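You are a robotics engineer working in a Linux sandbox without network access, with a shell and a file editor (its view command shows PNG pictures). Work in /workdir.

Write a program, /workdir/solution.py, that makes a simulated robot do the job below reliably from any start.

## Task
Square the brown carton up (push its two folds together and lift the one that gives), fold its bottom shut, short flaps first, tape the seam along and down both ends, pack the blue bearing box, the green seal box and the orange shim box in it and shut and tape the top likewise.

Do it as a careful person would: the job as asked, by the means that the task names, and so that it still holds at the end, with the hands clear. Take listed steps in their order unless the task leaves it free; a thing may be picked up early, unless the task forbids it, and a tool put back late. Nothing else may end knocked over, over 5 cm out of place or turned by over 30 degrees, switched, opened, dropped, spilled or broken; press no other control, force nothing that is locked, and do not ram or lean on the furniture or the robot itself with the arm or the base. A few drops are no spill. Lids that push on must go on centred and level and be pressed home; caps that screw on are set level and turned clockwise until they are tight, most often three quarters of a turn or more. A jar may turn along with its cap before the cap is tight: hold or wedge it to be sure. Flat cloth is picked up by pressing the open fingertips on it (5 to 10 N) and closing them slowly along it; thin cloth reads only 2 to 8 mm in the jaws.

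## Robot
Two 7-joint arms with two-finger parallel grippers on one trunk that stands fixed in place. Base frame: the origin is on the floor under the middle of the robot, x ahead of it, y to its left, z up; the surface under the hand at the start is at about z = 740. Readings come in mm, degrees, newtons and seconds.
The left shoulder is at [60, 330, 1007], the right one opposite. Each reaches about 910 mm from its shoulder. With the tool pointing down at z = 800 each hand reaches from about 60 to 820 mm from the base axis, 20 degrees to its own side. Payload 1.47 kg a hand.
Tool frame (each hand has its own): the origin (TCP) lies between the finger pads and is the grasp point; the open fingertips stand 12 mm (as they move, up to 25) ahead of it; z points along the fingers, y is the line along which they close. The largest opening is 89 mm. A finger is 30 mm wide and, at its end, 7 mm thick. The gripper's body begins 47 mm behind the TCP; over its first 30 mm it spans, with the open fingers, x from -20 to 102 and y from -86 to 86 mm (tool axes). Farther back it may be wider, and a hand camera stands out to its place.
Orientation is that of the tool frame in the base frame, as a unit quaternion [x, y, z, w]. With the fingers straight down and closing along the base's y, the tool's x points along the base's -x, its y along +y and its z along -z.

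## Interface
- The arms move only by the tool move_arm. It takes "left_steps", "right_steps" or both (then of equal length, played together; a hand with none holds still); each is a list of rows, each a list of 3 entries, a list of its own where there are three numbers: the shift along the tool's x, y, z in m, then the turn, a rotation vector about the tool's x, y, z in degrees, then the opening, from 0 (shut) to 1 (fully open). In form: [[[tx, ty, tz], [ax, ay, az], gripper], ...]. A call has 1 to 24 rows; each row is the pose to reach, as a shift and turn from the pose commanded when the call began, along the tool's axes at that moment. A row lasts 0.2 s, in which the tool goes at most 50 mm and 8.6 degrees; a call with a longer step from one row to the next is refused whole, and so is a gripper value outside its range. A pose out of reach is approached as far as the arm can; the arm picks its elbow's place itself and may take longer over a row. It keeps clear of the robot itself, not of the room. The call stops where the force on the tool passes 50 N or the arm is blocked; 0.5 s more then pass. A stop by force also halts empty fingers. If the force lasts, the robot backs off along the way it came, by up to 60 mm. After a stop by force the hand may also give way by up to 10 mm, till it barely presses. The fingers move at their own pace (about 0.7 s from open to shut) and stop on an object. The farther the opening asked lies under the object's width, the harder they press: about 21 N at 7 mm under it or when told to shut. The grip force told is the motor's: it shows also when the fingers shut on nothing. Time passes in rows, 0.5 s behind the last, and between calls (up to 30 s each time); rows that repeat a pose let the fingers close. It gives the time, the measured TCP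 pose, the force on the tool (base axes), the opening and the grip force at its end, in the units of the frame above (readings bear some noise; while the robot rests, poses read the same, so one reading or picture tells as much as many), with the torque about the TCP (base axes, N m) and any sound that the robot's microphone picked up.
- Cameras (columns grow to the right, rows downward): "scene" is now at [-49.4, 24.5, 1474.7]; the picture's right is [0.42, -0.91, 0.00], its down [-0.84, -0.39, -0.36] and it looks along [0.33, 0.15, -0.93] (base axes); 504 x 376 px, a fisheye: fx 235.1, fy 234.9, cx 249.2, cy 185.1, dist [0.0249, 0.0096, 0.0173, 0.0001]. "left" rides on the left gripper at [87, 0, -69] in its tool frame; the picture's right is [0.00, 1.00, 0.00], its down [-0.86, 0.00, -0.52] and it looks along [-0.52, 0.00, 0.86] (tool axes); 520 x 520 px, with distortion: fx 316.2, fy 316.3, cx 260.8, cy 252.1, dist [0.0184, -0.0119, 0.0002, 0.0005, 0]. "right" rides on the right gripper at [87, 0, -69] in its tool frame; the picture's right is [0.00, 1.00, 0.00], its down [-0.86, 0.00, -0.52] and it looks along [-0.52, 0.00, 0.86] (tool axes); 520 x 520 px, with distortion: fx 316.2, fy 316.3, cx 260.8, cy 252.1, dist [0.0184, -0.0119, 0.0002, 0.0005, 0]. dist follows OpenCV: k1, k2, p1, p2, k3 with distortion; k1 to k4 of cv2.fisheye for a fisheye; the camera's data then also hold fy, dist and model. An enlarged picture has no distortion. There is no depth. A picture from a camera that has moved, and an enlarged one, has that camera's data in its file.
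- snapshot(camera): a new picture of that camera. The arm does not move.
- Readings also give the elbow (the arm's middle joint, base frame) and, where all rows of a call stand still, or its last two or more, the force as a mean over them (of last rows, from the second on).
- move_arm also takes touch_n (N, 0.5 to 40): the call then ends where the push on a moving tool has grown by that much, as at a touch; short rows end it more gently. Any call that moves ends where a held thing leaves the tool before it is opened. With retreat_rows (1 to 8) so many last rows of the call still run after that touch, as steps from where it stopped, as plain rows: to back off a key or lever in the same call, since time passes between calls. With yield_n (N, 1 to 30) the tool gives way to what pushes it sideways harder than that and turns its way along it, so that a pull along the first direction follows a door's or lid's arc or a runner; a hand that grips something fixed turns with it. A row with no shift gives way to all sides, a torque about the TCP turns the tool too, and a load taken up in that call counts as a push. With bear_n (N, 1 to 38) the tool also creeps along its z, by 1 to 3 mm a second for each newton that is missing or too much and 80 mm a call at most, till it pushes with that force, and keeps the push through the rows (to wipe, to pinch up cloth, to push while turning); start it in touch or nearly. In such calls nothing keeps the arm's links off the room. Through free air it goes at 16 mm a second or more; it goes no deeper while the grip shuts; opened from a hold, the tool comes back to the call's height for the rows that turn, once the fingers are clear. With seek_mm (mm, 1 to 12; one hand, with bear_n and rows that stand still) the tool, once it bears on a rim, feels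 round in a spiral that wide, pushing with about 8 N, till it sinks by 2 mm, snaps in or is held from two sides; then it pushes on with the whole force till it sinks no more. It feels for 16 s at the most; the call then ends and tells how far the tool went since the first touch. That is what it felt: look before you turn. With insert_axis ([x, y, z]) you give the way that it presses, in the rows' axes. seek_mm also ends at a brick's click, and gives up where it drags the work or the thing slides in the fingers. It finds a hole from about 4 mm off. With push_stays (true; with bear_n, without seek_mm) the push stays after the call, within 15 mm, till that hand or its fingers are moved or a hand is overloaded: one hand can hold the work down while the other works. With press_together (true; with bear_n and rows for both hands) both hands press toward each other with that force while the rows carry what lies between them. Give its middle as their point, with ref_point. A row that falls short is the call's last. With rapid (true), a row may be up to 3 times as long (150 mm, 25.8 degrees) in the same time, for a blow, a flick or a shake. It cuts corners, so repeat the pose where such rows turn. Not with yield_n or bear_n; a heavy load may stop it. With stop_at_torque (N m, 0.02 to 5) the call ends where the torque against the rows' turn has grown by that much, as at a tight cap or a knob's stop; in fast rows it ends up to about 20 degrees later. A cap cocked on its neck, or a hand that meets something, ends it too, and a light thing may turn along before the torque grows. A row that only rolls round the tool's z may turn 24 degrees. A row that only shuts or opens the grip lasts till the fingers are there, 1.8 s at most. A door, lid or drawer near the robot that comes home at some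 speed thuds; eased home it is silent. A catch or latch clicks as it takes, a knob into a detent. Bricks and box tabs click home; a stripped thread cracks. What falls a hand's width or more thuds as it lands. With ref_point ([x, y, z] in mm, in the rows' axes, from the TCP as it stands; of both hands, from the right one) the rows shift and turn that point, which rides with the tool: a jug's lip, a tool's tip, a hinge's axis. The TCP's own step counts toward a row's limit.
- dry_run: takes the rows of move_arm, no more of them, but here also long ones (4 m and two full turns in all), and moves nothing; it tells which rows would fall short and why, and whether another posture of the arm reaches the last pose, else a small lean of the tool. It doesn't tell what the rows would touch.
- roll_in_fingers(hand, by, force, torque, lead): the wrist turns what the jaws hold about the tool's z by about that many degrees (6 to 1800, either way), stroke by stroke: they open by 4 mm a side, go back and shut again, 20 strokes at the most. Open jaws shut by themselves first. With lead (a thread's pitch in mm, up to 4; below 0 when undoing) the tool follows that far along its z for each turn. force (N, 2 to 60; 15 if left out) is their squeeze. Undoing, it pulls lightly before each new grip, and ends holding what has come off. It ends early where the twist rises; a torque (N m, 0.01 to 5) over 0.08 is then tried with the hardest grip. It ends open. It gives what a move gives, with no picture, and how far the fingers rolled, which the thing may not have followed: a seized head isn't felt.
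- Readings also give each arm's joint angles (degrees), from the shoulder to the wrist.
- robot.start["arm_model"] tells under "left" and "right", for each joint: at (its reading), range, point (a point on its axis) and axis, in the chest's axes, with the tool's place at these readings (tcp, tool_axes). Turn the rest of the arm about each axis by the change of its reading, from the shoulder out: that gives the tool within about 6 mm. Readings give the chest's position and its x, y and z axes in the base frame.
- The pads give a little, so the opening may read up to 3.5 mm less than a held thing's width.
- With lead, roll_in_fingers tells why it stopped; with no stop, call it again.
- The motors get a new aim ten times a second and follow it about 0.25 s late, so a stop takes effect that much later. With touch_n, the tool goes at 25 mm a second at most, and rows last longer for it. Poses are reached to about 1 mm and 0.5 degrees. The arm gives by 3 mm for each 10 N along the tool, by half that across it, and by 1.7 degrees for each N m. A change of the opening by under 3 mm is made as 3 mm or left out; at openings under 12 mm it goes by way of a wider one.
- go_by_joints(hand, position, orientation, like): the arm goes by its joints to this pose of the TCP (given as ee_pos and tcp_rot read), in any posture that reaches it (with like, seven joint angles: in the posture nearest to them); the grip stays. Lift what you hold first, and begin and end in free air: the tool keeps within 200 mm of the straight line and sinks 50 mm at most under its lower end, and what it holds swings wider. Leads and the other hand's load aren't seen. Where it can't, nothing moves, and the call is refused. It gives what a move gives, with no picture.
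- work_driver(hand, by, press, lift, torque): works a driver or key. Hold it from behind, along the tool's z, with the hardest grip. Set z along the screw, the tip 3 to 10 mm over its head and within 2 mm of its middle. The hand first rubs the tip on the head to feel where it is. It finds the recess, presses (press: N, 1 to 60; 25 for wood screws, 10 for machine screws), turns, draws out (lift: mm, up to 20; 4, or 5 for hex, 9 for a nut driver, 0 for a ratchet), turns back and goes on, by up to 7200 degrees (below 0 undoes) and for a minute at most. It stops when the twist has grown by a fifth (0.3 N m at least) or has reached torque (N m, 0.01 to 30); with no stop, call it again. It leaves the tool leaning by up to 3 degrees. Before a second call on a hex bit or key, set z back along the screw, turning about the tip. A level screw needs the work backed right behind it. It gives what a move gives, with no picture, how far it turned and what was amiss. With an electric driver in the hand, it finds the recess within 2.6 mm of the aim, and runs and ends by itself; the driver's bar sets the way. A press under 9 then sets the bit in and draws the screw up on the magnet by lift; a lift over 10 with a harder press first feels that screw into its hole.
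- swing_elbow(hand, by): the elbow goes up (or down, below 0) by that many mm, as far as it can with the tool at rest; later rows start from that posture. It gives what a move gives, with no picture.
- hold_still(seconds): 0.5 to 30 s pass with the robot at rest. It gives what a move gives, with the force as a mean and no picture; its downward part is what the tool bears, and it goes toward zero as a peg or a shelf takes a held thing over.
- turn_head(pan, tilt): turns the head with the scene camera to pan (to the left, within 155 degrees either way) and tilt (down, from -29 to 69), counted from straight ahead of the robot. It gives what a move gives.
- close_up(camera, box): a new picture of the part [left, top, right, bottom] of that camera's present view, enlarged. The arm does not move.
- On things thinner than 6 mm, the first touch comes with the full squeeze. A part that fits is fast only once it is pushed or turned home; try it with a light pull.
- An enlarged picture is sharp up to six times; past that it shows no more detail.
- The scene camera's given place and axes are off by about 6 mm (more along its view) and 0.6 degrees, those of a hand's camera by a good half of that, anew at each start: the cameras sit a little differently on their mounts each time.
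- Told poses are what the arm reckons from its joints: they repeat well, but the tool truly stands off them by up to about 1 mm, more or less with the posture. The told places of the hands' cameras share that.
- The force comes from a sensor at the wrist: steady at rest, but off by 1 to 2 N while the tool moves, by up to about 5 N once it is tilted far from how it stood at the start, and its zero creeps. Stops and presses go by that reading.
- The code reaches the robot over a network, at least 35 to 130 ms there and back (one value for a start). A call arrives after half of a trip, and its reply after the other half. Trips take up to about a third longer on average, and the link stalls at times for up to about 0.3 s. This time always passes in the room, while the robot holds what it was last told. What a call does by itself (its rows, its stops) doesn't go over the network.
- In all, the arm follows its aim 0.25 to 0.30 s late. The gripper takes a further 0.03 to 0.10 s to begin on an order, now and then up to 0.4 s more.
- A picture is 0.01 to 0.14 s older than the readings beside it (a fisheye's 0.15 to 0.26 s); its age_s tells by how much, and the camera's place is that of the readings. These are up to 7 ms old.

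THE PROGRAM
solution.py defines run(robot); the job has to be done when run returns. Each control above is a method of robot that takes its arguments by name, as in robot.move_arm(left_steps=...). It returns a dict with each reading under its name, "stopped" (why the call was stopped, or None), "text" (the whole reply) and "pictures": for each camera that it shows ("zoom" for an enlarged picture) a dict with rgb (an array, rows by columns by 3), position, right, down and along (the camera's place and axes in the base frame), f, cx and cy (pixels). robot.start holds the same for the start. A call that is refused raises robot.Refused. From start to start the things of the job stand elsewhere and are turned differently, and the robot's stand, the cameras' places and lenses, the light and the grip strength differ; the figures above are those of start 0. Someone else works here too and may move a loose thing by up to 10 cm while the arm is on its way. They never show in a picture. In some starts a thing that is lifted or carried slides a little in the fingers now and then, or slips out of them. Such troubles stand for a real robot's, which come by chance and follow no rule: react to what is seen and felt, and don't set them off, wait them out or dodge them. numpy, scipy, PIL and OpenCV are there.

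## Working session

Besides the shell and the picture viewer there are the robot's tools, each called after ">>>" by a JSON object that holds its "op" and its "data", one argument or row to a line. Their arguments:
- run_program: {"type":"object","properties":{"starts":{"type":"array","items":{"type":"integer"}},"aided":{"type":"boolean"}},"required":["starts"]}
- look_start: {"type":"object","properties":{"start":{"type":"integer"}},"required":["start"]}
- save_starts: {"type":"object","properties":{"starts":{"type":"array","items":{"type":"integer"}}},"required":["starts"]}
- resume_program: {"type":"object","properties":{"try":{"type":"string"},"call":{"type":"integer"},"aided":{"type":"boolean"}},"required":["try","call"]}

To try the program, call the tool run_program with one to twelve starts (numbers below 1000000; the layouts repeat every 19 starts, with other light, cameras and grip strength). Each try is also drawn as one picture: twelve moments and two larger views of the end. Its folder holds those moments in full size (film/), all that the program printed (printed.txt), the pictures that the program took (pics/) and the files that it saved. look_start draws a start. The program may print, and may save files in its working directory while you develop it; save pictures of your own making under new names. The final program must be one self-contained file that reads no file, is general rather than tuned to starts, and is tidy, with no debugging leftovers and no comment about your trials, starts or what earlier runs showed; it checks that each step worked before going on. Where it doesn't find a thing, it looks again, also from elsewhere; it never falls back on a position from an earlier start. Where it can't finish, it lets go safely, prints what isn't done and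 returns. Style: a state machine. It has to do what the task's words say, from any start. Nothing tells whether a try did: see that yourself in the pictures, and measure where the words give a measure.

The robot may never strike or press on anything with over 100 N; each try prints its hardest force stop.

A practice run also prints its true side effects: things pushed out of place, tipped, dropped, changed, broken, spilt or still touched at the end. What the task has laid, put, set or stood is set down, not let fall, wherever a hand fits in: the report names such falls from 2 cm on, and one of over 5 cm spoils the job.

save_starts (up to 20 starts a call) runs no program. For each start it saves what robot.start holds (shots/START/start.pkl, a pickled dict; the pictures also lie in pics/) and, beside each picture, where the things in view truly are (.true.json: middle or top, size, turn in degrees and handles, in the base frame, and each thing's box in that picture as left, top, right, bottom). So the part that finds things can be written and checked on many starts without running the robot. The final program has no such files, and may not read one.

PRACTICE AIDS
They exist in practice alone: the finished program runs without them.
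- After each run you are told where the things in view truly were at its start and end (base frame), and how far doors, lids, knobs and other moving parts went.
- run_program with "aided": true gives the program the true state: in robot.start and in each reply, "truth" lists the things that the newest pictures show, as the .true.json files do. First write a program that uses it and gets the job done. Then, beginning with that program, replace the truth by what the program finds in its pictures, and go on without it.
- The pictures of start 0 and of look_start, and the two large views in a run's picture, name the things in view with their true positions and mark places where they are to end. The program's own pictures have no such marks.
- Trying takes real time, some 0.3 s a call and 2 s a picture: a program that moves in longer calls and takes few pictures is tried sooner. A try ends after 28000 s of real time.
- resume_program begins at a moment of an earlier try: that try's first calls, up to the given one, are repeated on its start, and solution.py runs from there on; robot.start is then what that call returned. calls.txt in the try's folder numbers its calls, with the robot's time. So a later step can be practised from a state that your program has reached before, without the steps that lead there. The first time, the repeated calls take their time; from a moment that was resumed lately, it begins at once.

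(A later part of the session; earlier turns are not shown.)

```bash
cd /workdir; sed -n 390,760p src/e_job.py
```

```text
        """Whether the gun has fallen so that its handle is too far off, or too near the carton or the leaflet."""
        hand = Box(*on_handle(self.gun, 1).p[:2], self.gun.yaw, (200, 170))
        things = [self.leaflet] + ([Box(*self.carton, (LENGTH, WIDTH))] if self.carton else [])
        return not near(self.gun, self.gun_home, 30, 15) and apart(self.gun, FREE_SPOT) > 120 and (
            apart(hand, SHOULDERS["right"]) > 720 or any(gap(hand, thing) < 0 for thing in things))

    def drag_gun(self):
        """Presses the fingertips on the gun's roll and draws it toward free ground."""
        gun, body, self.gun_lost = self.gun, self.body, True
        body.prepare(right=[on_roll(gun, 200, 120), on_roll(gun, 70), on_roll(gun, 0), on_roll(gun, 0, 130)])
        body.approach(right=[on_roll(gun, 90), on_roll(gun, 60)])
        if not body.move(right=[on_roll(gun, -12)], step=5, touch=5):
            raise Trouble("the tape gun was not felt")
        up = body.pose["right"].p[2] - on_roll(gun, 0).p[2]
        body.move(right=[on_roll(gun, up - 3), on_roll(gun, min(up - 3, 5), 130)], step=10)
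        body.move(right=[on_roll(gun, 200, 130)])

    def slide_gun(self, goal):
        """True if the gun lies at a place already; else it is slid there, or first righted if it has fallen."""
        def way(gun):
            ways = gun_ways(gun, goal)
            return next((way for way in ways if self.body.plan("right", hovering(way[0]) + way)[0] < 10), ways[0])

        start = self.see_gun(way)
        if start.rest == HUB_UP and near(start, goal, 15, 8):
            return True
        path, width = way(start), HANDLE_HEIGHT if start.rest.roll % 180 else HANDLE_WIDTH
        self.grasp("right", path[0], 0.65, width + 2, "tape gun")
        self.gun_home = self.gun_home or start
        self.gun, self.gun_lost = goal, True
        self.body.move(right=path[1:], step=20, turn=6, dwell=1)
        self.release("right", 0.8)
        self.draw_off_gun()
        self.gun_lost = start.rest != HUB_UP
        return False

    def draw_off_gun(self):
        clear = backed(self.body.pose["right"], 60)
        self.body.move(right=[clear, raised(clear, 155)])

    def put_gun_down(self):
        body = self.body
        if self.roller:
            self.roller.come_off()
            body.move(left=[raised(body.pose["left"], 40), beside_seam(self.carton, self.top)])
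            self.roller.go_back()
            self.roller = None
        if self.way_back:
            nearest = min(range(len(self.way_back)), key=lambda i: body.off("right", self.way_back[i]))
            body.move(right=self.way_back[nearest:], dwell=1)
        self.release("right", 0.5)
        self.draw_off_gun()

    # ---- states

    def survey(self):
        self.eyes.aim_head(0, 50)
        self.gun = self.search("tape gun", find_gun, 570, -450)
        rough = self.search("carton", find_flat, 520, -90)
        depth = free_depth(self.eyes.scene(650, -50))
        for colour in BOX_SIZES:
            self.search_box(colour)
        self.body.prepare(left=[overhead(660, 130, 1075)], right=[overhead(660, -300, 1075)])
        self.flat = self.match_carton(STAGES[:1], rough)[1] or rough
        error = at(rough, 0) - at(self.flat, 0)
        if np.linalg.norm(error) < 35:
            self.eyes.scene_error += error
            depth -= error[0]
            for colour, box in self.boxes.items():
                self.boxes[colour] = box._replace(x=box.x - error[0], y=box.y - error[1])
        self.home, self.leaflet = Place(min(495, depth - 165), -30, -90), Box(depth + 100, -30, 0, (200, 460))
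        return "park_gun"

    def park_gun(self):
        """Slides the gun out of the carton's way, to where it is best lifted from."""
        if not self.slide_gun(GUN_STAND):
            return "park_gun"
        self.gun_home = self.gun_home or self.gun
        if self.carton is None:
            return "clear"
        return "check_tape" if self.tape_whole else "turn_to_gun"

    def find_boxes(self):
        for colour in BOX_SIZES:
            self.search_box(colour)
        return "clear"

    def clear(self):
        """Moves the boxes that are in the way."""
        blocking = sorted(self.boxes_in_the_way(), key=lambda colour: -self.boxes[colour].y)
        if not blocking:
            return "align"
        if not any(map(self.move_box, blocking + [colour for colour in self.boxes if colour not in blocking])):
            raise Trouble("a box that is in the way can't be gripped")
        return "clear"

    def align(self):
        """Drags the flat carton, pressed under the fingertips, to lie square before the robot."""
        flat, goal, body = self.see_flat(), self.flat_home(), self.body
        turn = wrap(goal.yaw - flat.yaw)
        if self.boxes_in_the_way():
            return "clear"
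        if near(flat, goal, 15, 5):
            return "square"
        way = drag_path(flat, goal)[:1 + int(6 * min(1, 48 / max(1, abs(turn))))]
        skew = -90 - (way[0].yaw + way[-1].yaw) / 2
        lines = [place._replace(yaw=place.yaw + skew) for place in way]
        body.prepare_both([pressing(lines[0], 930), *(pressing(line, TABLE) for line in lines),
                           pressing(lines[-1], 930)])
        body.both([pressing(lines[0], TABLE + 60)])
        body.approach_both([pressing(lines[0], TABLE + 14)])
        for z in (4, 2.5, 1, -0.5, -2):
            body.both([pressing(lines[0], TABLE + z)], step=4, dwell=2)
            if min(body.force(hand)[2] for hand in HANDS) > 6:
                break
        body.both([pressing(line, TABLE + z) for line in lines[1:]], step=12, turn=4, dwell=1)
        self.flat = way[-1]
        body.both([pressing(lines[-1], TABLE + 20)], step=8)
        self.lift_hands(930)
        return "align"

    def square(self):
        """Pushes the folds together, lifts the one that gives, and bends the creases well past square."""
        flat, body, u = self.flat, self.body, heading(self.flat.yaw)
        place = self.carton = Place(*(at(flat, 0) - u * FRONT_TO_MIDDLE)[:2], flat.yaw)
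        outside = squaring(place, 2, -9)
        rising = [squaring(place, *step) for step in ((5, 11), (8, 11), (12, 11), (16, 11), (20, 9))]
        lifting = [squaring(place, *step) for step in ((25, 6), (30, 4), (35, 3), (40, 2))]
        bending = [squaring(place, angle, 2, np.interp(angle, [40, 90, 135], [0, 25, 53]))
                   for angle in np.linspace(45, 134, 12)]
        easing = [squaring(place, angle, 2, np.interp(angle, [95, 128], [4, 44]))
                  for angle in (128, 120, 112, 104, 98, 95)]
        body.prepare_both([at_ends(flat, 200, 950), outside] + lifting + bending + easing)
        body.both([both_raised(outside, 60)])
        body.approach_both([both_raised(outside, 3)])
        body.both([outside], step=3)
        body.both([squaring(place, 2, 11)], step=3, dwell=2)
        if (body.force("right") - body.force("left")) @ u < 8:
            body.both([outside], step=5)
            raise Trouble("the carton's folds were not felt")
        body.both(rising, step=5)
        body.both(lifting, step=7)
        body.both(bending, step=12, turn=4, dwell=12)
        body.both(easing, step=12, turn=4, dwell=2)
        left, right = easing[-1]
        body.move(left=[left._replace(p=left.p - u * 9)], step=2)
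        body.move(left=[left._replace(p=left.p - u * 30 + UP * 20)], step=4,
                  right=[right._replace(p=right.p + u * out + UP * up) for out, up in ((8, 10), (30, 20))])
        self.lift_hands(950)
        return "stand"

    def stand(self):
        """Turns the squared carton bottom up."""
        self.see_carton("stand")
        self.flat = None
        self.clamp_and_carry(self.home, (WIDTH / 2, FLAT_WIDTH / 2), turn=True, lift=10)
        return "fold_short"

    def fold_short(self):
        """Folds the short flaps far down inside, so that they spring back no further than level."""
        state = "fold_short" if self.side == "bottom" else "pack"
        self.see_carton(state)
        if not self.bring_to(self.home, 40, 15):
            return state
        if self.fold(on_short_flaps, np.linspace(0, 152, 13), springs_to=60, seconds=18) < 120:
            raise Trouble("a short flap met something")
        return "fold_long"

    def fold_long(self):
        """Folds the long flaps; if they catch on the short ones' edges, those are folded again."""
        self.see_carton("fold_long")
        if not self.bring_to(self.home, 40, 15):
            return "fold_long"
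        if self.fold(on_long_flaps, np.linspace(0, 94, 11), springs_to=25, seconds=3) > 70:
            return "turn_to_gun"
        self.see_carton("fold_long")
        self.fold(on_short_flaps, np.linspace(0, 152, 13), springs_to=60, seconds=30)
        return "fold_long"

    def turn_to_gun(self):
        self.see_carton("turn_to_gun")
        return "hold_flaps" if self.bring_to_gun() else "turn_to_gun"

    def hold_flaps(self):
        """The left hand presses both long flaps shut."""
        place, top, body, self.tape_whole = self.carton, self.top, self.body, False
        press = [on_seam(place, top, *step) for step in ((50, 0.75), (30, 0.75), (15, 0.65), (3, 0.55), (-6, 0.55))]
        aside = beside_seam(place, top)
        body.prepare(left=[on_seam(place, top, 90, 0.75), press[-1], aside, beside_seam(place, top, 70, 58, -7), aside])
        if body.move(left=press, step=4, dwell=2, touch=20) or body.force("left")[2] < 2:
            raise Trouble("the flaps were not felt to shut under the left hand")
        return "lift_gun"

    def lift_gun(self):
        body, lift = self.body, gun_lift()
        found = self.see_gun(lambda gun: [on_gun(gun)] + lift)
        if found.rest != HUB_UP or not near(found, GUN_STAND, 40, 20):
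            raise Trouble("the tape gun has left its stand")
        if body.force("left")[2] < 2:
            raise Trouble("the left hand no longer holds the flaps")
        self.grasp("right", on_gun(found), 0.5, HANDLE_WIDTH, "tape gun")
        first = handle_in_jaws(self.eyes.hand("right"), body.measured("right"))
        body.move(right=lift[:1], step=20, turn=6)
        self.gun, self.gun_lost, self.way_back = GUN_STAND, True, lift[::-1]
        body.call("swing_elbow", hand="right", by=200)
        body.move(right=lift[1:] + [taping(self.carton, self.top, GUN_GRIP, *GUN_READY)])
        body.swivel("right", READY_POSTURE)
        now = handle_in_jaws(self.eyes.hand("right"), body.measured("right"))
        slip = np.zeros(3) if first is None or now is None else now - first
        self.roller = Roller(body, self.carton, self.top, GUN_GRIP + slip)
        return "tape"

    def tape(self):
        """Draws the gun up one end, along the seam and down the other end, and cuts the tape by tipping it."""
        place, top, body, roller = self.carton, self.top, self.body, self.roller
        body.heard = ""
        roller.move((-150, 40, -30), (-150, -LEG, -40), (-135, -LEG, -40))
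        roller.roll(-119, -LEG, -40, facing=-90, least=5.5, step=4)
        roller.roll(-119, -25, -40, facing=-90, least=5)
        roller.move((-119, -4, -40), step=5)
        if "rip" not in body.heard:
            raise Trouble("the tape does not take hold")
        body.heard = ""
        roller.move((-121, 5, -30), step=3)
        roller.roll(-118, 10, -18, facing=-30, least=1.5, step=3)
        roller.roll(-109, 11, -8, facing=0, least=5)
        roller.shift[0] = 0
        for point in ((-64, 11, 4), (-27, 11, 9)):
            roller.roll(*point, facing=0, least=5)
        body.move(left=[on_seam(place, top, 9, 0.55)], step=4)
        body.move(left=[on_seam(place, top, 60, 0.55, along=85), beside_seam(place, top)])
        roller.roll(-25, 10, 9, facing=0, least=5)
        for point in ((8, 10, 14), (40, 10, 20), (68, 10, 32), (86, 10, 43)):
            roller.roll(*point, facing=0, least=5, step=8)
        roller.roll(96, 10, 55, facing=0, least=5, step=4)
        body.move(left=[beside_seam(place, top, 70, 98, 50), beside_seam(place, top, 70, 58, 15)])
        body.move(left=[beside_seam(place, top, 70, 58, -7)], step=4, dwell=2)
        roller.roll(100, 10, 57, facing=0, least=5, step=4)
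        roller.roll_off(108, 9, 58)
        roller.move((129, 3, 58), (127, -8, 58), step=4)
        for up in (-9, -30):
            roller.roll(115, up, 58, facing=90, least=5.2, step=4)
        whole, body.heard = "snap" not in body.heard, ""
        roller.roll(115, -LEG, 58, facing=90, least=5.2, step=4)
        roller.move((121, -LEG, 50), (122, -LEG, 36), turn=2, dwell=3)
        self.tape_whole = whole and "snap" in body.heard
        return "lay_gun_down"

    def lay_gun_down(self):
        self.put_gun_down()
        self.gun_lost = False
        return "check_tape"

    def check_tape(self):
        place = self.see_carton("check_tape")
        if self.tape_whole and all(taped(view, place, self.top, end) for view, end in zip(self.views, (-1, 1))):
            return "turn_upright" if self.side == "bottom" else "return_gun"
        print(f"check_tape: the {self.side} needs another strip")
        return "hold_flaps" if self.bring_to_gun() else "check_tape"

    def turn_upright(self):
        """Squares the carton to the robot again and rolls it onto its side."""
        if self.bring_to(self.home, 25, 8):
            self.clamp_and_carry(self.home, (FLAT_WIDTH / 2, WIDTH / 2), turn=True, lift=10)
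            self.side = "top"
            return "set_on_bottom"
        self.see_carton("check_tape")
        return "turn_upright"

    def set_on_bottom(self):
        self.see_carton("set_on_bottom")
        self.clamp_and_carry(self.home, (WIDTH / 2, WALL / 2 + 6), turn=True, lift=10)
        return "pack"

    def pack(self):
        """Sets the next box into the carton."""
        self.see_carton("pack")
        if not self.bring_to(self.home, 40, 15):
            return "pack"
        self.see_packed()
        colour = next((colour for colour in PACKING if colour not in self.packed), None)
        if colour is None:
            return "fold_short"
        goals, free = packing_places(colour, self.boxes[colour].size, self.carton, self.packed.values())
        if any(self.pack_box(colour, goal, free) for goal in goals):
            return "pack"
        if not self.move_box(colour):
            self.carry(self.home._replace(y=self.home.y - 100))
            if not self.move_box(colour):
                raise Trouble(f"the {colour} box can't be gripped")
        return "pack"

    def return_gun(self):
        self.lift_hands()
        self.body.prepare(left=[PARK[0]])
        return "hands_clear" if self.slide_gun(self.gun_home) else "return_gun"

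    def hands_clear(self):
        self.lift_hands()
        self.body.prepare_both([PARK])
        return "done"

    # ---- after trouble

    def let_go(self):
        """Lays down what a hand holds and takes both hands up out of the way."""
        body = self.body
        if body.holds["left"]:
            body.move(left=[above(body.pose["left"], self.way_back[0].p[2])], step=20)
            body.move(left=self.way_back[:-1] + [raised(self.way_back[-1], 45)], step=30)
            self.set_down(self.way_back[-1], 14)
        if body.holds["right"]:
            self.put_gun_down()
        self.roller = None
        for hand, pose in list(body.pose.items()):
            if pose.p[2] < 1000:
                body.move(**{hand: [backed(pose, 40)]}, step=10)
        self.lift_hands()


def work(job, state):
    """Runs the states from one on; returns the one that could not be got through, or None."""
    effort = Counter()
    while state != "done":
        effort[state, job.side] += 1
        if effort[state, job.side] > (4 if state == "tape" else 14):
            return state
        try:
            state = getattr(job, state)()
        except Redirect as redirect:
            state = redirect.args[0]
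        except Trouble as trouble:
            print(f"{state}: {trouble}")
            effort[state, job.side] += state != "tape"
            if not let_go(job) and any(job.body.holds.values()):
                return state
            state = FALL_BACK.get(state, state)
    return None


def let_go(job):
    for _ in range(3):
        try:
            job.let_go()
            return True
        except Trouble as trouble:
            print(f"letting go: {trouble}")
    return False


def finish(job, state):
    stuck = work(job, state)
    if stuck is None:
        print("Done: the carton is packed and taped.")
        return
    let_go(job)
    print(f"Not done: the job stopped at '{stuck}' on the carton's {job.side}; packed: {list(job.packed) or 'nothing'}.")
    if any(job.body.holds.values()):
        print("Not done: a hand still holds what it could not lay down.")
    elif job.gun_home and stuck != "return_gun" and work(job, "return_gun"):
        print("Not done: the tape gun is not back in its place.")


def run(robot):
    finish(Job(robot), "survey")
```

```bash
cd /workdir; cat src/c_sight.py; cat dev/x_drops.py; cat dev/wrap.py; cat dev/build.py
```

```text
# ---------------------------------------------------------------- the things

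# hue, its spread, and the strengths between which a pixel comes to count
COLOURS = {"brown": [(-59, 9, 0.08, 0.26)], "red": [(-8, 14, 0.25, 0.5)],
           "blue": [(125, 22, 0.1, 0.3)], "green": [(-148, 22, 0.1, 0.3)],
           "orange": [(-35, 9, 0.15, 0.3), (-46, 8, 0.5, 0.7)], "amber": [(-42, 6, 0.12, 0.25), (-56, 11, 0.48, 0.65)]}
BOX_SIZES = {"blue": (56, 56, 36), "green": (75, 58, 20), "orange": (70, 48, 24)}
Box = namedtuple("Box", "x y yaw size")

# The carton, in axes with x along its length.  Flat, its printed side lies toward +x.
LENGTH, WIDTH, WALL, FLAP, CARD = 226.0, 156.0, 96.0, 76.0, 3.0
SHORT_HINGE_DROP = 4.0      # the short flaps hinge this much lower than the long ones
FLAT_LENGTH, FLAT_WIDTH = 370.0, WALL + 2 * FLAP
FLAT = [block((-182, 32), (-124, 124), (1, 3)), block((-32, 182), (-124, 124), (5, 9)),
        block((-182, 182), (-117, 117), (3, 7))]
SLEEVE = [block((-111, 111), (-117, 117), (2, WIDTH - 3)), block((-107, 107), (-124, 124), (1, 3)),
          block((-107, 107), (-124, 124), (WIDTH - 5, WIDTH - 3))]
LYING = [solid + np.outer(solid[:, 2] - WIDTH / 2, (0.1, 0, 0)) for solid in SLEEVE]      # it springs back askew
ON_ITS_SIDE = [np.minimum(solid, (math.inf, WALL / 2 + 5, math.inf)) for solid in SLEEVE]      # its bottom shut

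# The tape gun on its side, in axes with x toward its nose.
HUB, HANDLE_Y, HANDLE_WIDTH, HANDLE_HEIGHT, GUN_MIDDLE = (36.5, 9.4), -17.5, 21.4, 34.0, 29.0
HANDLE = block((-152, -23), (HANDLE_Y - HANDLE_WIDTH / 2, HANDLE_Y + HANDLE_WIDTH / 2), (16.5, 41.5))
RED_PARTS = [HANDLE, disc(*HUB, 36.5, [53])]
ROLL, ROLLER = disc(*HUB, 53, (5, 53)), disc(141, -52, 12, (5, 53))
WHOLE_GUN = [HANDLE, ROLL, ROLLER, np.vstack([block([68], [52], (5, 53)), block((148, 150), [-44], (5, 53))])]
# The ways in which it can lie: its roll about the nose, its pitch, and where along the handle it is then gripped.
Rest = namedtuple("Rest", "roll pitch grip")
HUB_UP, HUB_DOWN = Rest(0, 0, -42), Rest(180, 0, -128)
RESTS = [HUB_UP, HUB_DOWN, Rest(-90, 20.5, -85), Rest(-90, -51, -130), Rest(90, 7, -70)]
Gun = namedtuple("Gun", "x y yaw rest")
FINGERS = [block((-14, 14.5), (side * 44.6, side * 51), (-8, 11)) for side in (1, -1)]


def standing(hinge, short, long):
    """The carton with its upper hinges at a height and its upper flaps folded in by these angles."""
    z = hinge - TABLE
    solids = [block((-LENGTH / 2, LENGTH / 2), (-WIDTH / 2, WIDTH / 2), (4, z))]
    for side in (1, -1):
        solids.append(np.array([(side * (LENGTH / 2 - r * sin(short) - t), y, z - SHORT_HINGE_DROP + r * cos(short))
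                                for r in (0, FLAP) for y in (-73, 73) for t in (0, CARD)]))
        solids.append(np.array([(x, side * (WIDTH / 2 - r * sin(long) - t), z + r * cos(long))
                                for r in (0, FLAP) for x in (-110, 110) for t in (0, CARD)]))
    return solids


def resting(points, rest):
    """Points of the gun's model as it lies in one of its RESTS."""
    R, middle = rotation((0, -1, 0), rest.pitch) @ rotation((1, 0, 0), rest.roll), UP * GUN_MIDDLE
    height = max(GUN_MIDDLE, -((np.vstack(WHOLE_GUN) - middle) @ R.T)[:, 2].min())
    return (points - middle) @ R.T + UP * height


def cuboid(size):
    return block((-size[0] / 2, size[0] / 2), (-size[1] / 2, size[1] / 2), (0, size[2]))


def on_table(place):
    return place.x, place.y, TABLE, place.yaw


def in_reach(point):
    return 200 < point[0] < 880 and -680 < point[1] < 480


def patches(view, colour, height, least, most):
    """(hull, middle) of each patch of a colour on the table whose area (mm squared) lies within the bounds."""
    found = []
    for hull in blobs(view.mask(colour), max(3, round(7 * view.scale(view.on_level(view.centre, TABLE)[0])))):
        ground = view.on_level(hull, TABLE + height)
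        moments = cv2.moments(ground[:, :2].astype(np.float32))
        if least < moments["m00"] < most:
            middle = np.array([moments["m10"], moments["m01"]]) / moments["m00"]
            if in_reach(middle):
                found.append((hull, middle))
    return found


def best_fit(sights, solids, starts, span):
    """(Place, quality) of the best fit from several starting places."""
    rough = max((fit(sights, solids, on_table(start), span, 2) for start in starts), key=lambda result: result[1])
    pose, quality = fit(sights, solids, rough[0], np.array(span) / 2, 5)
    return Place(pose[0], pose[1], wrap(pose[3])), quality


def find_box(view, colour, where, least=0.5):
    """The box of a colour, upright or fallen on a side, at a point for which where(point) holds; or None."""
    a, b, c = BOX_SIZES[colour]
    best, best_quality = None, least
    for hull, middle in [patch for patch in patches(view, colour, c / 2, 0.3 * a * b, 3.5 * a * b) if where(patch[1])]:
        mask = cv2.fillConvexPoly(np.zeros(view.rgb.shape[:2], np.float32), hull, 1)
        mask = np.maximum(mask, view.mask(colour) * cv2.dilate(mask, np.ones((5, 5))))
        for size, doubt in (((a, b, c), 0.0), ((a, c, b), 0.12), ((b, c, a), 0.12)):
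            if best_quality + doubt < 0.85:
                starts = [Place(*middle, yaw) for yaw in range(0, 180, 30)]
                place, quality = best_fit([(view, mask)], [cuboid(size)], starts, (14, 14, 0, 16))
                if quality - doubt > best_quality:
                    best, best_quality = Box(*place, size), quality - doubt
    return best


def find_gun(view, likely=HUB_UP):
    """The tape gun, or None.  Hub up, its red parts tell its place best; else its roll has to tell how it lies."""
    def best(rest, mask, solids, anchor):
        solids, anchor = [resting(solid, rest) for solid in solids], resting(anchor.mean(axis=0), rest)
        starts = [Place(*(middle - rotation(UP, yaw)[:2] @ anchor), yaw)
                  for _, middle in patches(view, "red", anchor[2], 600, 12000)[:3] for yaw in range(0, 360, 12)]
        starts = [start for start in starts if view.shows(view.project(posed(solids[0].mean(axis=0), on_table(start))))]
        if not starts:
            return 0.0, None
        place, quality = best_fit([(view, mask)], solids, starts, (15, 15, 0, 8))
        return quality, Gun(*place, rest)

    quality, gun = best(HUB_UP, view.mask("red"), RED_PARTS, RED_PARTS[1])
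    if quality > 0.6:
        return gun
    whole, view.slack = np.maximum(view.mask("red"), view.mask("amber")), 5
    shown = {HUB_UP: [HANDLE, ROLL], HUB_DOWN: [np.minimum(HANDLE, (-45, 0, 99)), ROLL[ROLL[:, 1] > 22]]}
    fits = [(quality, gun)] + [best(rest, whole, shown.get(rest, WHOLE_GUN), HANDLE) for rest in RESTS]
    quality, gun = max(fits, key=lambda fit: fit[0] + 0.08 * bool(fit[1] and fit[1].rest == likely))
    return gun if quality > 0.4 else None


def find_flat(view):
    """The flat carton, or None.  Its print tells its ends apart."""
    area = FLAT_LENGTH * FLAT_WIDTH
    for _, middle in patches(view, "brown", 5, 0.5 * area, 2 * area)[:1]:
        starts = [Place(*middle, yaw) for yaw in range(0, 180, 15)]
        place, quality = best_fit([(view, view.mask("brown"))], FLAT, starts, (45, 45, 0, 9))
        if quality > 0.45:
            panel = block(range(20, 160, 3), range(-30, 31, 3), [9])
            ends = [place._replace(yaw=wrap(place.yaw + turn)) for turn in (0, 180)]
            return max(ends, key=lambda end: sample(view.light, view.project(posed(panel, on_table(end)))).std())
    return None


def find_erected(view, shapes, last):
    """The carton in one of these shapes, somewhere near its last place, or None."""
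    starts = [Place(last.x + x, last.y + y, last.yaw + turn)
              for x in range(-120, 121, 60) for y in range(-120, 121, 60) for turn in (-50, -25, 0, 25, 50)]
    sights = [(view, view.mask("brown"))]
    place, quality = max((best_fit(sights, solids, starts, (36, 36, 0, 14)) for solids in shapes), key=lambda f: f[1])
    return place if quality > 0.55 else None


def free_depth(view):
    """How far ahead the table's middle is free, up to the white leaflet that stands on it."""
    xs, ys = np.arange(450, 900, 5), np.arange(-260, 161, 5)
    pixels = view.project(block(xs, ys, [TABLE])).reshape(len(xs), len(ys), 2)
    light, plain = sample(view.light, pixels), sample(np.hypot(view.red, view.blue), pixels) < 0.15
    white = plain & (light > np.percentile(light[plain], 35) + 0.22)
    rows = np.flatnonzero(cv2.erode(white.astype(np.uint8), np.ones((1, 17), np.uint8), borderValue=0).any(axis=1))
    return xs[rows[0]] if len(rows) else xs[-1]


def handle_in_jaws(view, tool):
    """(along x, along z, pitch) of the gun's handle in the tool's axes, by how wide it looks; or None."""
    widths = view.mask("red")[:, 140:380].sum(axis=1)
    rows = np.arange(10, 280, 5)
    if widths[rows].min() < 50:
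        return None
    tint = (view.red + view.blue)[330:475, 250:280].mean(axis=1)        # it drops where the handle ends
    end = 334 + np.argmax(np.convolve(tint, [-1] * 4 + [0] + [1] * 4, "valid"))
    camera, down, along = np.array([view.position - tool.p, *view.axes.T[1:]]) @ tool.R
    rays = along + np.outer((np.r_[rows, end] - view.centre[1]) / view.focal[1], down)
    points = camera + rays[:-1] * (view.focal[0] * HANDLE_WIDTH / widths[rows])[:, None]
    slope, z = np.polyfit(points[:, 0], points[:, 2], 1)
    depth = (z + slope * camera[0] - camera[2]) / (rays[-1, 2] - slope * rays[-1, 0])
    return np.array([camera[0] + rays[-1, 0] * depth, z, -math.degrees(math.atan(slope))])


def taped(view, place, top, end):
    """Whether tape, a stronger brown than the card, covers both flaps along half the seam and runs down that end."""
    tint = view.red - view.blue
    for xs, zs in ((end * np.arange(0, 106, 5), [top]), ([end * LENGTH / 2], top - np.arange(8, 36, 3))):
        strip, card = (sample(tint, view.project(posed(block(xs, ys, zs), (place.x, place.y, 0, place.yaw))))
                       for ys in ((-9, 9), (-55, 55)))
        if np.mean(strip > np.median(card) + 0.15) < 0.9:
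            return False
    return True


class Eyes:
    """The three cameras, with what has been learned of how they sit."""

    def __init__(self, body):
        self.body = body
        self.mounts = {}                    # each hand camera's place in its tool's axes
        self.scene_error = np.zeros(3)
        self.wide = None

    def aim_head(self, pan, tilt):
        self.body.call("turn_head", pan=pan, tilt=tilt)
        self.wide = View(self.body.call("snapshot", camera="scene")["pictures"]["scene"])

    def scene(self, x, y):
        """An enlarged picture of the table around a point."""
        size = np.array(self.wide.rgb.shape[1::-1])
        middle = np.clip(self.wide.project(np.array([x, y, TABLE])), 86, size - 86)
        box = [int(value + side * 85) for side in (-1, 1) for value in middle]
        view = View(self.body.call("close_up", camera="scene", box=box)["pictures"]["zoom"], slack=5)
        view.position -= self.scene_error
        return view

    def hand(self, hand, slack=0.0):
        """A hand camera's picture.  The first clear one of the open fingers tells where that camera sits."""
        view = View(self.body.call("snapshot", camera=hand)["pictures"][hand], slack)
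        tool = self.body.measured(hand)
        if hand not in self.mounts and self.body.width(hand) > FULL_OPENING - 1:
            dark = ramp(view.light - np.median(view.light), -0.4, -1.1)
            pose, quality = fit([(view, dark)], [finger @ tool.R.T for finger in FINGERS], (*tool.p, 0), (9, 9, 9, 0), 7)
            if quality > 0.29:
                self.mounts[hand] = tool.R.T @ (view.position - pose[:3])
        if hand in self.mounts:
            view.position = tool.p + tool.R @ self.mounts[hand]
        return view
import random as _random
_RNG=[]; _ARM=[None]; DROPS=6
_c3=Body.call
def _c4(s,name,**k):
    rows=k.get('right_steps')
    if name=='move_arm' and rows and s.holds['right'] and _ARM[0] is not None:
        for i,row in enumerate(rows):
            z=(s.pose['right'].p+s.pose['right'].R@row[0]*1000)[2]
            if z>850:
                _ARM[0]-=1
                if _ARM[0]<=0:
                    _ARM[0]=None; log('INJECT',_NOW[0],_r(s.pose['right'].p+s.pose['right'].R@row[0]*1000))
                    _c3(s,name,right_steps=[r if j<i-2 else [r[0],r[1],1] for j,r in enumerate(rows[:i+1])]+[[row[0],row[1],1]]*4)
                    s.settle('right'); P=s.pose['right']
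                    o=[[0,0,-0.04],[0,0,0],1]
                    _c3(s,name,right_steps=[[[0,0,-0.02],[0,0,0],1],o,o,o,o])
                    r=dict(_c3(s,name,right_steps=[[[0,0,0],[0,0,0],0]]*6))
                    r['stopped']='the held thing left the tool'; return r
    return _c3(s,name,**k)
Body.call=_c4
def finish(spy,state):
    global STOP
    job=spy.job; st=job.body.robot.start; rng=_random.Random(int(st['right_ee_pos'][0]*70+st['left_ee_pos'][1]*13))
    STOP=('hold_flaps','bottom')
    if work(spy,state): print('stuck early'); return
    for k in range(DROPS):
        STOP=(None,None); t=job.body.reply['clock']
        try:
            spy.hold_flaps(); _ARM[0]=rng.randint(1,24); spy.lift_gun(); job.roller.move((-150,40,-30),(-150,-LEG,-40)); job.roller.move((-150,40,-30),GUN_READY); job.roller=None; spy.lay_gun_down()
        except Trouble as e:
            _ARM[0]=None; let_go(spy)
        _ARM[0]=None; STOP=('hold_flaps','bottom')
        stuck=work(spy,'park_gun'); log('RESULT',k,stuck,round(job.body.reply['clock']-t))
        if stuck: print('stuck',stuck); return


# ================= development wrapper
import pickle as _pk, traceback as _tb
_LOG=open('log.txt','w',buffering=1); _T={}; _N=[0]
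def log(*a): print(_N[0],*a,file=_LOG)
def _r(v): return '('+','.join('%d'%round(x) for x in v)+')'
_call=Body.call
def _call2(s,name,**k):
    try: r=_call(s,name,**k)
    finally: _N[0]+=1
    for t in r.get('truth',[]):
        o=_T.get(t['name']); _T[t['name']]=t
        if o and not any(s.holds.values()) and t['name'].split()[-1] in('box','gun','leaflet') and np.linalg.norm(np.subtract(o['centre'],t['centre']))>8: log('  moved',t['name'],_r(o['centre']),_r(t['centre']),t['yaw'],t['tilt'])
    if name in('move_arm','go_by_joints','swing_elbow'):
        hs=[h for h in HANDS if h+'_steps' in k or k.get('hand')==h]
        w=s.arms['left'].elbow_out(s.joints('left'))
        log('   ',name[:2],*[h[0]+_r(s.measured(h).p)+' F'+_r(s.force(h))+' w%.0f'%s.width(h)+' q'+_r(s.joints(h)) for h in hs],'WALL%d'%w if w>406 else '',(r['stopped'] or '')[:70],r.get('heard') or '',*[l.strip()[:110] for l in r['text'].split('\n') if 'out of reach' in l or 'would meet' in l])
    return r
Body.call=_call2
def _truth():
    c=_T.get('brown carton'); b=_T.get('brown carton back wall'); o=''
    if c and b: o='C'+_r((np.array(c['centre'])+b['centre'])/2)+' %d/%d'%(c['yaw'],c['tilt'])
    return o+' '+' '.join(n.split()[2][0]+n.split()[3][0].upper()+'%d'%t['now'] for n,t in sorted(_T.items()) if 'now' in t and abs(t['now'])>1.5 and n.split()[2:4] not in(['back','wall'],['right','wall']))
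_bf=best_fit; _last=[]
def best_fit(*a):
    _last.append(_bf(*a)); return _last[-1]
_ofe=Job.match_carton
def _ofe2(s,stages,place):
    _last.clear(); r=_ofe(s,stages,place); log('  see',_r(place),'->',r[0] and r[0].state,r[1] and _r(r[1]),*['%.2f'%l[1] for l in _last],_truth()); return r
Job.match_carton=_ofe2
_tp=taped
def taped(*a):
    r=_tp(*a); log('  taped',r); return r
def _wrapfind(f,name):
    def g(view,*a,**k):
        r=f(view,*a,**k); t=next((t for n,t in _T.items() if n.startswith(name or a[0])),None)
        log('  find',name or a[0],r and _r(r[:3]),r and tuple(r[3])[:3] or '',t and _r([*t['centre'],t['yaw'],t['tilt']])); return r
    return g
find_box=_wrapfind(find_box,None); find_gun=_wrapfind(find_gun,'red tape')
_hij=handle_in_jaws
def handle_in_jaws(*a):
    r=_hij(*a); log('  jaws',None if r is None else r.round(1)); return r
_KEEP=lambda j:{k:v for k,v in vars(j).items() if k not in('body','eyes','views','roller')}
def _plain(v): return tuple(map(_plain,v)) if isinstance(v,tuple) else {a:_plain(b) for a,b in v.items()} if isinstance(v,dict) else v
_NOW=[None,None]
class _Spy:
    def __init__(s,job): s.job=job
    def __getattr__(s,name):
        f=getattr(s.job,name)
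        if not callable(f) or name=='let_go': return f
        def g():
            j=s.job; _NOW[:]=name,j.side; log('STATE',name,j.side,j.body.reply.get('clock'))
            st={k:_plain(v) for k,v in _KEEP(j).items() if k!='way_back'}
            _pk.dump((name,st,j.eyes.mounts,j.eyes.scene_error),open('state%d.pkl'%_N[0],'wb'))
            if name==STOP[0] and j.side==STOP[1]: return 'done'
            try: return f()
            except Trouble as e: log('TROUBLE',e); raise
        return g
STOP=(None,None); RESUME=None
#SETTINGS
def run(robot):
    state='survey'
    if RESUME: robot.start['arm_model']=MODEL['arm_model']
    job=Job(robot)
    if RESUME:
        state,st,job.eyes.mounts,job.eyes.scene_error=_pk.loads(RESUME)
        for k,v in st.items(): setattr(job,k,({a:Box(*b) for a,b in v.items()} if isinstance(v,dict) else {}) if k in('boxes','packed') else Gun(*v[:3],Rest(*v[3]) if v[3:] else HUB_UP) if k in('gun','gun_home') and v else Place(*v) if isinstance(v,tuple) and len(v)==3 else v)
        job.eyes.aim_head(0,50)
    finish(_Spy(job),state); log('END',job.body.reply.get('clock'),job.eyes.mounts.keys())
"""build.py [final] [resume=run:call] [stop=state:side]"""
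import sys,glob,py_compile
s=''.join(open(f).read() for f in sorted(glob.glob('/workdir/src/[a-e]_*.py')))
A=dict((a.split('=')+[''])[:2] for a in sys.argv[1:])
if 'final' not in A:
    x=''
    if 'resume' in A:
        r,c=A['resume'].split(':'); d=glob.glob(f'/workdir/runs/{r}*')[0]
        x+=open('/workdir/dev/model.py').read()+'\nRESUME=%r; _N[0]=%s\n'%(open(f'{d}/state{c}.pkl','rb').read(),A.get('n',c))
    if 'stop' in A: x+='STOP=%r\n'%(tuple(A['stop'].split(':')),)
    if 'extra' in A: x+=open(A['extra']).read()
    s+=open('/workdir/dev/wrap.py').read().replace('#SETTINGS',x)
open('/workdir/solution.py','w').write(s); py_compile.compile('/workdir/solution.py',doraise=True)
```

```bash
cd /workdir; for s in 0 4 10; do echo == $s; grep -E "INJECT|RESULT|TROUBLE|find red|moved red" runs/054_start$s/log.txt | cut -c1-170 | head -40; done
```

```text
== 0
5   find red tape (509,-497,14) (0, 0, -42) (505,-498,769,15,0)
20   find red tape (505,-498,15) (0, 0, -42) (505,-498,769,15,0)
28   find red tape (590,-482,60) (0, 0, -42) (590,-481,769,60,0)
134   find red tape (589,-481,60) (0, 0, -42) (590,-481,769,60,0)
144 INJECT lift_gun (626,-266,1098)
154   find red tape (661,-407,127) (180, 0, -128) (662,-409,767,128,176)
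156   find red tape (664,-409,127) (180, 0, -128) (662,-409,767,128,176)
167   find red tape (424,-701,-117) (180, 0, -128) (429,-703,767,-120,176)
169   find red tape (425,-701,-122) (180, 0, -128) (429,-703,767,-120,176)
180   find red tape (564,-476,61) (0, 0, -42) (565,-475,769,61,0)
182   find red tape (565,-475,61) (0, 0, -42) (565,-475,769,61,0)
190   find red tape (590,-482,60) (0, 0, -42) (589,-482,769,60,0)
207 RESULT 0 None 182
212   find red tape (588,-481,60) (0, 0, -42) (589,-482,769,60,0)
224 INJECT lift_gun (641,-285,988)
234   find red tape (655,-391,101) (-90, 20.5, -85) (656,-392,789,102,90)
236   find red tape (656,-393,102) (-90, 20.5, -85) (656,-392,789,102,90)
241   moved red tape gun (586,-507,792) (602,-521,769) 14.0 0
242 TROUBLE a pose was out of reach
246 TROUBLE a pose was out of reach
250 TROUBLE a pose was out of reach
254 TROUBLE a pose was out of reach
258 TROUBLE a pose was out of reach
262 TROUBLE a pose was out of reach
266 TROUBLE a pose was out of reach
269 RESULT 1 park_gun 103
== 4
5   find red tape (527,-329,7) (0, 0, -42) (542,-341,769,6,0)
15   find red tape (542,-340,6) (0, 0, -42) (542,-341,769,6,0)
23   find red tape (589,-483,60) (0, 0, -42) (590,-484,769,60,0)
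101   find red tape (589,-486,60) (0, 0, -42) (590,-484,769,60,0)
112 INJECT lift_gun (635,-279,1023)
121   find red tape (679,-351,122) (-90, 20.5, -85) (682,-357,789,122,90)
123   find red tape (683,-360,122) (-90, 20.5, -85) (682,-357,789,122,90)
128   moved red tape gun (575,-445,792) (586,-422,769) 120.0 0
132   find red tape (588,-416,121) (0, 0, -42) (585,-422,769,120,0)
134   find red tape (586,-423,120) (0, 0, -42) (585,-422,769,120,0)
143   find red tape (592,-479,60) (0, 0, -42) (593,-480,769,60,0)
160 RESULT 0 None 126
165   find red tape (592,-481,60) (0, 0, -42) (593,-480,769,60,0)
172 INJECT lift_gun (640,-367,1067)
175 TROUBLE what the right hand held has slipped out
181   find red tape (645,-291,67) (0, 0, -42) (646,-298,769,67,0)
183   find red tape (645,-297,66) (0, 0, -42) (646,-298,769,67,0)
192   find red tape (591,-481,60) (0, 0, -42) (592,-483,769,60,0)
209 RESULT 1 None 90
214   find red tape (591,-484,60) (0, 0, -42) (592,-483,769,60,0)
226 INJECT lift_gun (634,-271,1060)
235   find red tape (730,-276,94) (0, 0, -42) (734,-284,769,94,0)
240   moved red tape gun (734,-284,769) (663,-389,769) 93.0 0
244   find red tape (663,-382,94) (0, 0, -42) (663,-389,769,93,0)
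246   find red tape (662,-388,93) (0, 0, -42) (663,-389,769,93,0)
254   find red tape (590,-481,60) (0, 0, -42) (591,-483,769,60,0)
271 RESULT 2 None 118
276   find red tape (590,-484,60) (0, 0, -42) (591,-483,769,60,0)
283 INJECT lift_gun (604,-474,942)
295 TROUBLE what the right hand held has slipped out
296   moved red tape gun (635,-259,950) (647,-441,789) 85.0 90
301   find red tape (649,-433,85) (-90, 20.5, -85) (647,-441,789,85,90)
303   find red tape (646,-440,85) (-90, 20.5, -85) (647,-441,789,85,90)
308   moved red tape gun (575,-515,792) (586,-535,769) -6.0 0
313   find red tape (592,-527,-6) (0, 0, -42) (587,-535,769,-6,0)
315   find red tape (587,-534,-6) (0, 0, -42) (587,-535,769,-6,0)
323   find red tape (589,-480,60) (0, 0, -42) (590,-481,769,60,0)
340 RESULT 3 None 130
345   find red tape (589,-483,60) (0, 0, -42) (590,-481,769,60,0)
352 INJECT lift_gun (620,-440,1020)
== 10
5   find red tape (576,-463,9) (0, 0, -42) (564,-451,769,10,0)
15   find red tape (563,-449,10) (0, 0, -42) (564,-451,769,10,0)
23   find red tape (589,-482,60) (0, 0, -42) (590,-482,769,60,0)
30 TROUBLE the fingers did not close on the orange box
44 TROUBLE what the left hand held has slipped out
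157   find red tape (591,-481,60) (0, 0, -42) (590,-482,769,60,0)
168 INJECT lift_gun (631,-271,1061)
177   find red tape (671,-370,86) (0, 0, -42) (669,-366,769,87,0)
179   find red tape (668,-366,87) (0, 0, -42) (669,-366,769,87,0)
187   find red tape (590,-482,60) (0, 0, -42) (591,-482,769,60,0)
204 RESULT 0 None 94
209   find red tape (592,-482,60) (0, 0, -42) (591,-482,769,60,0)
221 INJECT lift_gun (633,-269,1060)
230   find red tape (703,-347,137) (-90, 20.5, -85) (701,-344,789,137,90)
232   find red tape (702,-344,137) (-90, 20.5, -85) (701,-344,789,137,90)
237   moved red tape gun (581,-450,791) (596,-440,769) 107.0 0
238 TROUBLE a pose was out of reach
242 TROUBLE a pose was out of reach
246 TROUBLE a pose was out of reach
250 TROUBLE a pose was out of reach
254 TROUBLE a pose was out of reach
258 TROUBLE a pose was out of reach
262 TROUBLE a pose was out of reach
265 RESULT 1 park_gun 91
```

```bash
cd /workdir; awk '$1>=234 && $1<=250' runs/054_start0/log.txt | cut -c1-260; echo; awk '$1>=232 && $1<=242' runs/054_start10/log.txt | cut -c1-260
```

```text
234   find red tape (655,-391,101) (-90, 20.5, -85) (656,-392,789,102,90)
235     mo r(663,-432,990) F(0,-1,0) w89 q(-44,37,52,74,-29,82,-95)   
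236   find red tape (656,-393,102) (-90, 20.5, -85) (656,-392,789,102,90)
237     mo r(674,-477,824) F(0,-1,0) w58 q(-45,50,45,83,-37,63,-95)   
238     mo r(674,-477,779) F(0,-1,1) w58 q(-44,53,42,84,-39,59,-94)   
239     mo r(674,-477,779) F(0,-1,0) w34 q(-44,53,42,84,-39,59,-94)   
240     mo r(517,-562,785) F(-1,-2,2) w34 q(-52,63,35,62,-14,102,-62)   
241   moved red tape gun (586,-507,792) (602,-521,769) 14.0 0
241     mo r(518,-562,786) F(0,-2,0) w72 q(-51,63,35,62,-14,102,-62)   
242     mo r(543,-590,830) F(0,-2,0) w72 q(-38,78,30,19,-14,124,-66)    right hand out of reach, approached as far as the arm can: row 3 (row 3: the arm is stretched; short by 39.0 m
242 TROUBLE a pose was out of reach
243     mo r(543,-589,831) F(0,-2,1) w72 q(-38,78,30,20,-14,124,-66)    right hand out of reach, approached as far as the arm can: row 1 (row 1: the arm is stretched; short by 9.0 mm
244     mo r(543,-590,832) F(0,-2,1) w72 q(-38,78,30,20,-14,124,-66)    right hand out of reach, approached as far as the arm can: row 1 (row 1: the arm is stretched; short by 9.0 mm
245     mo r(542,-590,834) F(1,-2,1) w72 q(-38,78,30,20,-14,124,-66)    right hand out of reach, approached as far as the arm can: row 1 (row 1: the arm is stretched; short by 8.0 mm
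245 STATE park_gun bottom 529.9
246     mo r(542,-590,855) F(0,-2,1) w72 q(-39,74,30,22,-13,124,-66)    right hand out of reach, approached as far as the arm can: row 1 (row 1: the arm is stretched; short by 21.0 m
246 TROUBLE a pose was out of reach
247     mo r(541,-590,854) F(1,-2,0) w72 q(-41,71,29,29,-12,122,-66)    right hand out of reach, approached as far as the arm can: row 1 (row 1: the arm is stretched; short by 10.0 m
248     mo r(542,-590,857) F(1,-2,0) w72 q(-40,73,29,25,-12,123,-66)    right hand out of reach, approached as far as the arm can: row 1 (row 1: the arm is stretched; short by 7.0 mm
249     mo r(541,-590,857) F(0,-2,0) w72 q(-40,71,27,28,-10,122,-66)    right hand out of reach, approached as far as the arm can: row 1 (row 1: the arm is stretched; short by 10.0 m
249 STATE park_gun bottom 533.6
250     mo r(539,-589,881) F(0,-2,1) w72 q(-38,72,27,21,-10,127,-66)    right hand out of reach, approached as far as the arm can: row 1 (row 1: the arm is stretched; short by 12.0 m
250 TROUBLE a pose was out of reach

232   find red tape (702,-344,137) (-90, 20.5, -85) (701,-344,789,137,90)
233     mo r(765,-402,830) F(1,0,0) w58 q(-4,45,-3,79,3,40,36)   
234     mo r(765,-402,785) F(1,-1,1) w58 q(-4,49,-3,80,3,36,35)   
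235     mo r(766,-402,786) F(2,0,3) w35 q(-4,49,-3,80,3,36,35)   
236     mo r(644,-515,786) F(-2,2,2) w34 q(3,68,-18,48,-16,92,38)   
237   moved red tape gun (581,-450,791) (596,-440,769) 107.0 0
237     mo r(646,-515,786) F(-2,1,-1) w72 q(3,68,-18,49,-17,91,39)   
238     mo r(664,-493,817) F(-1,1,-1) w72 q(1,79,-18,22,-16,106,35)    right hand out of reach, approached as far as the arm can: row 2 (row 2: the arm is stretched; short by 18.0 m
238 TROUBLE a pose was out of reach
239     mo r(664,-492,818) F(-2,1,-1) w72 q(0,80,-18,20,-16,107,35)    right hand out of reach, approached as far as the arm can: row 1 (row 1: the arm is stretched; short by 6.0 mm
240     mo r(664,-490,819) F(-2,1,0) w72 q(1,79,-18,20,-16,107,35)    right hand out of reach, approached as far as the arm can: row 1 (row 1: the arm is stretched; short by 8.0 mm
241     mo r(663,-489,821) F(-2,1,-1) w72 q(1,80,-19,19,-15,107,35)    right hand out of reach, approached as far as the arm can: row 1 (row 1: the arm is stretched; short by 8.0 mm
241 STATE park_gun bottom 442.7
242     mo r(662,-490,855) F(-2,1,-1) w72 q(4,74,-28,27,-7,106,32)    right hand out of reach, approached as far as the arm can: row 1 (row 1: the arm is stretched; short by 11.0 m
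242 TROUBLE a pose was out of reach
```

```bash
cd /workdir; for s in 4 12 15 1 3; do echo == $s; grep -E "INJECT|RESULT|TROUBLE|find red|moved red" runs/054_start$s/log.txt | cut -c1-150 | awk -v s=$s '(s!=4 || $1>350)' | awk '!/TROUBLE/ || c++<4' | tail -n +4 | head -32; done
```

```text
== 4
363   find red tape (646,-333,71) (-90, 20.5, -85) (647,-333,789,70,90)
365   find red tape (646,-332,70) (-90, 20.5, -85) (647,-333,789,70,90)
370   moved red tape gun (585,-510,792) (602,-526,769) 9.0 0
371 TROUBLE a pose was out of reach
375 TROUBLE a pose was out of reach
379 TROUBLE a pose was out of reach
398 RESULT 4 park_gun 91
== 12
114   find red tape (590,-480,60) (0, 0, -42) (590,-482,769,60,0)
124 INJECT lift_gun (632,-270,1061)
133   find red tape (687,-410,98) (-90, 20.5, -85) (684,-413,789,99,90)
135   find red tape (685,-414,99) (-90, 20.5, -85) (684,-413,789,99,90)
141   moved red tape gun (587,-508,792) (606,-528,769) 7.0 0
142 TROUBLE a pose was out of reach
146 TROUBLE a pose was out of reach
150 TROUBLE a pose was out of reach
154 TROUBLE a pose was out of reach
169 RESULT 0 park_gun 102
== 15
118   find red tape (592,-480,60) (0, 0, -42) (590,-481,769,60,0)
125 INJECT lift_gun (621,-425,1029)
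128 TROUBLE what the right hand held has slipped out
134   find red tape (517,-513,62) (-90, 20.5, -85) (517,-508,789,65,90)
136   find red tape (516,-509,64) (-90, 20.5, -85) (517,-508,789,65,90)
141   moved red tape gun (583,-511,792) (597,-528,769) 5.0 0
142 TROUBLE a pose was out of reach
146 TROUBLE a pose was out of reach
150 TROUBLE a pose was out of reach
169 RESULT 0 park_gun 89
== 1
104   find red tape (590,-484,60) (0, 0, -42) (590,-483,769,60,0)
111 INJECT lift_gun (631,-396,1048)
114 TROUBLE what the right hand held has slipped out
118   moved red tape gun (608,-471,846) (550,-304,767) 79.0 176
121   find red tape (553,-302,75) (180, 0, -128) (550,-304,767,79,176)
123   find red tape (552,-306,78) (180, 0, -128) (550,-304,767,79,176)
135   find red tape (568,-483,61) (0, 0, -42) (564,-480,769,61,0)
137   find red tape (563,-478,61) (0, 0, -42) (564,-480,769,61,0)
145   find red tape (590,-481,60) (0, 0, -42) (591,-483,769,60,0)
162 RESULT 0 None 133
167   find red tape (591,-483,60) (0, 0, -42) (591,-483,769,60,0)
179 INJECT lift_gun (641,-286,1102)
188   find red tape (620,-266,101) (-90, -51, -130) (618,-265,827,105,90)
190   find red tape (615,-264,105) (-90, -51, -130) (618,-265,827,105,90)
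196   moved red tape gun (577,-418,820) (579,-411,816) -156.0 43
197   moved red tape gun (579,-411,816) (581,-367,769) -149.0 0
197 TROUBLE a pose was out of reach
201   find red tape (585,-368,-149) (0, 0, -42) (581,-367,769,-149,0)
203   find red tape (581,-366,-149) (0, 0, -42) (581,-367,769,-149,0)
213   find red tape (587,-482,60) (0, 0, -42) (589,-483,769,60,0)
230 RESULT 1 None 140
235   find red tape (589,-483,60) (0, 0, -42) (589,-483,769,60,0)
247 INJECT lift_gun (640,-285,1101)
256   find red tape (625,-207,11) (-90, -51, -130) (615,-171,827,40,90)
258 TROUBLE a hand met something on its way
262   find red tape (625,-207,11) (-90, -51, -130) (615,-170,827,40,90)
264 TROUBLE a hand met something on its way
268   find red tape (625,-207,11) (-90, -51, -130) (615,-170,827,40,90)
274   find red tape (625,-207,11) (-90, -51, -130) (615,-170,827,40,90)
280   find red tape (625,-207,11) (-90, -51, -130) (615,-170,827,40,90)
286   find red tape (625,-207,11) (-90, -51, -130) (615,-170,827,40,90)
292   find red tape (625,-207,11) (-90, -51, -130) (615,-170,827,40,90)
== 3
103   find red tape (591,-480,60) (0, 0, -42) (590,-482,769,60,0)
109 INJECT lift_gun (589,-508,864)
112 TROUBLE what the right hand held has slipped out
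119   find red tape (671,-534,73) (0, 0, -42) (669,-526,769,74,0)
121   find red tape (668,-526,73) (0, 0, -42) (669,-526,769,74,0)
129   find red tape (589,-481,60) (0, 0, -42) (590,-481,769,60,0)
146 RESULT 0 None 87
151   find red tape (591,-480,60) (0, 0, -42) (590,-481,769,60,0)
158 INJECT lift_gun (628,-410,1039)
161 TROUBLE what the right hand held has slipped out
167   find red tape (626,-302,35) (0, 0, -42) (608,-288,789,57,90)
169   find red tape (606,-289,57) (-90, 20.5, -85) (608,-288,789,57,90)
171   find red tape (606,-289,56) (-90, 20.5, -85) (608,-288,789,57,90)
176   moved red tape gun (579,-514,792) (592,-535,769) -5.0 0
181   find red tape (593,-541,-5) (0, 0, -42) (592,-535,769,-5,0)
183   find red tape (591,-534,-5) (0, 0, -42) (592,-535,769,-5,0)
191   find red tape (589,-481,60) (0, 0, -42) (590,-481,769,60,0)
208 RESULT 1 None 122
213   find red tape (590,-479,60) (0, 0, -42) (590,-481,769,60,0)
223 INJECT lift_gun (628,-265,1099)
232   find red tape (693,-386,142) (180, 0, -128) (690,-385,767,144,176)
237   moved red tape gun (693,-388,768) (673,-410,767) 155.0 176
241   find red tape (675,-414,154) (180, 0, -128) (673,-410,767,155,176)
246   moved red tape gun (673,-410,768) (654,-426,767) 162.0 176
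250   find red tape (656,-430,162) (180, 0, -128) (654,-426,767,162,176)
252   find red tape (652,-419,160) (180, 0, -128) (654,-426,767,162,176)
263   find red tape (565,-482,59) (0, 0, -42) (565,-476,769,60,0)
265   find red tape (565,-476,60) (0, 0, -42) (565,-476,769,60,0)
273   find red tape (590,-482,60) (0, 0, -42) (591,-482,769,60,0)
290 RESULT 2 None 188
295   find red tape (591,-481,60) (0, 0, -42) (591,-482,769,60,0)
307 INJECT lift_gun (627,-265,1100)
```

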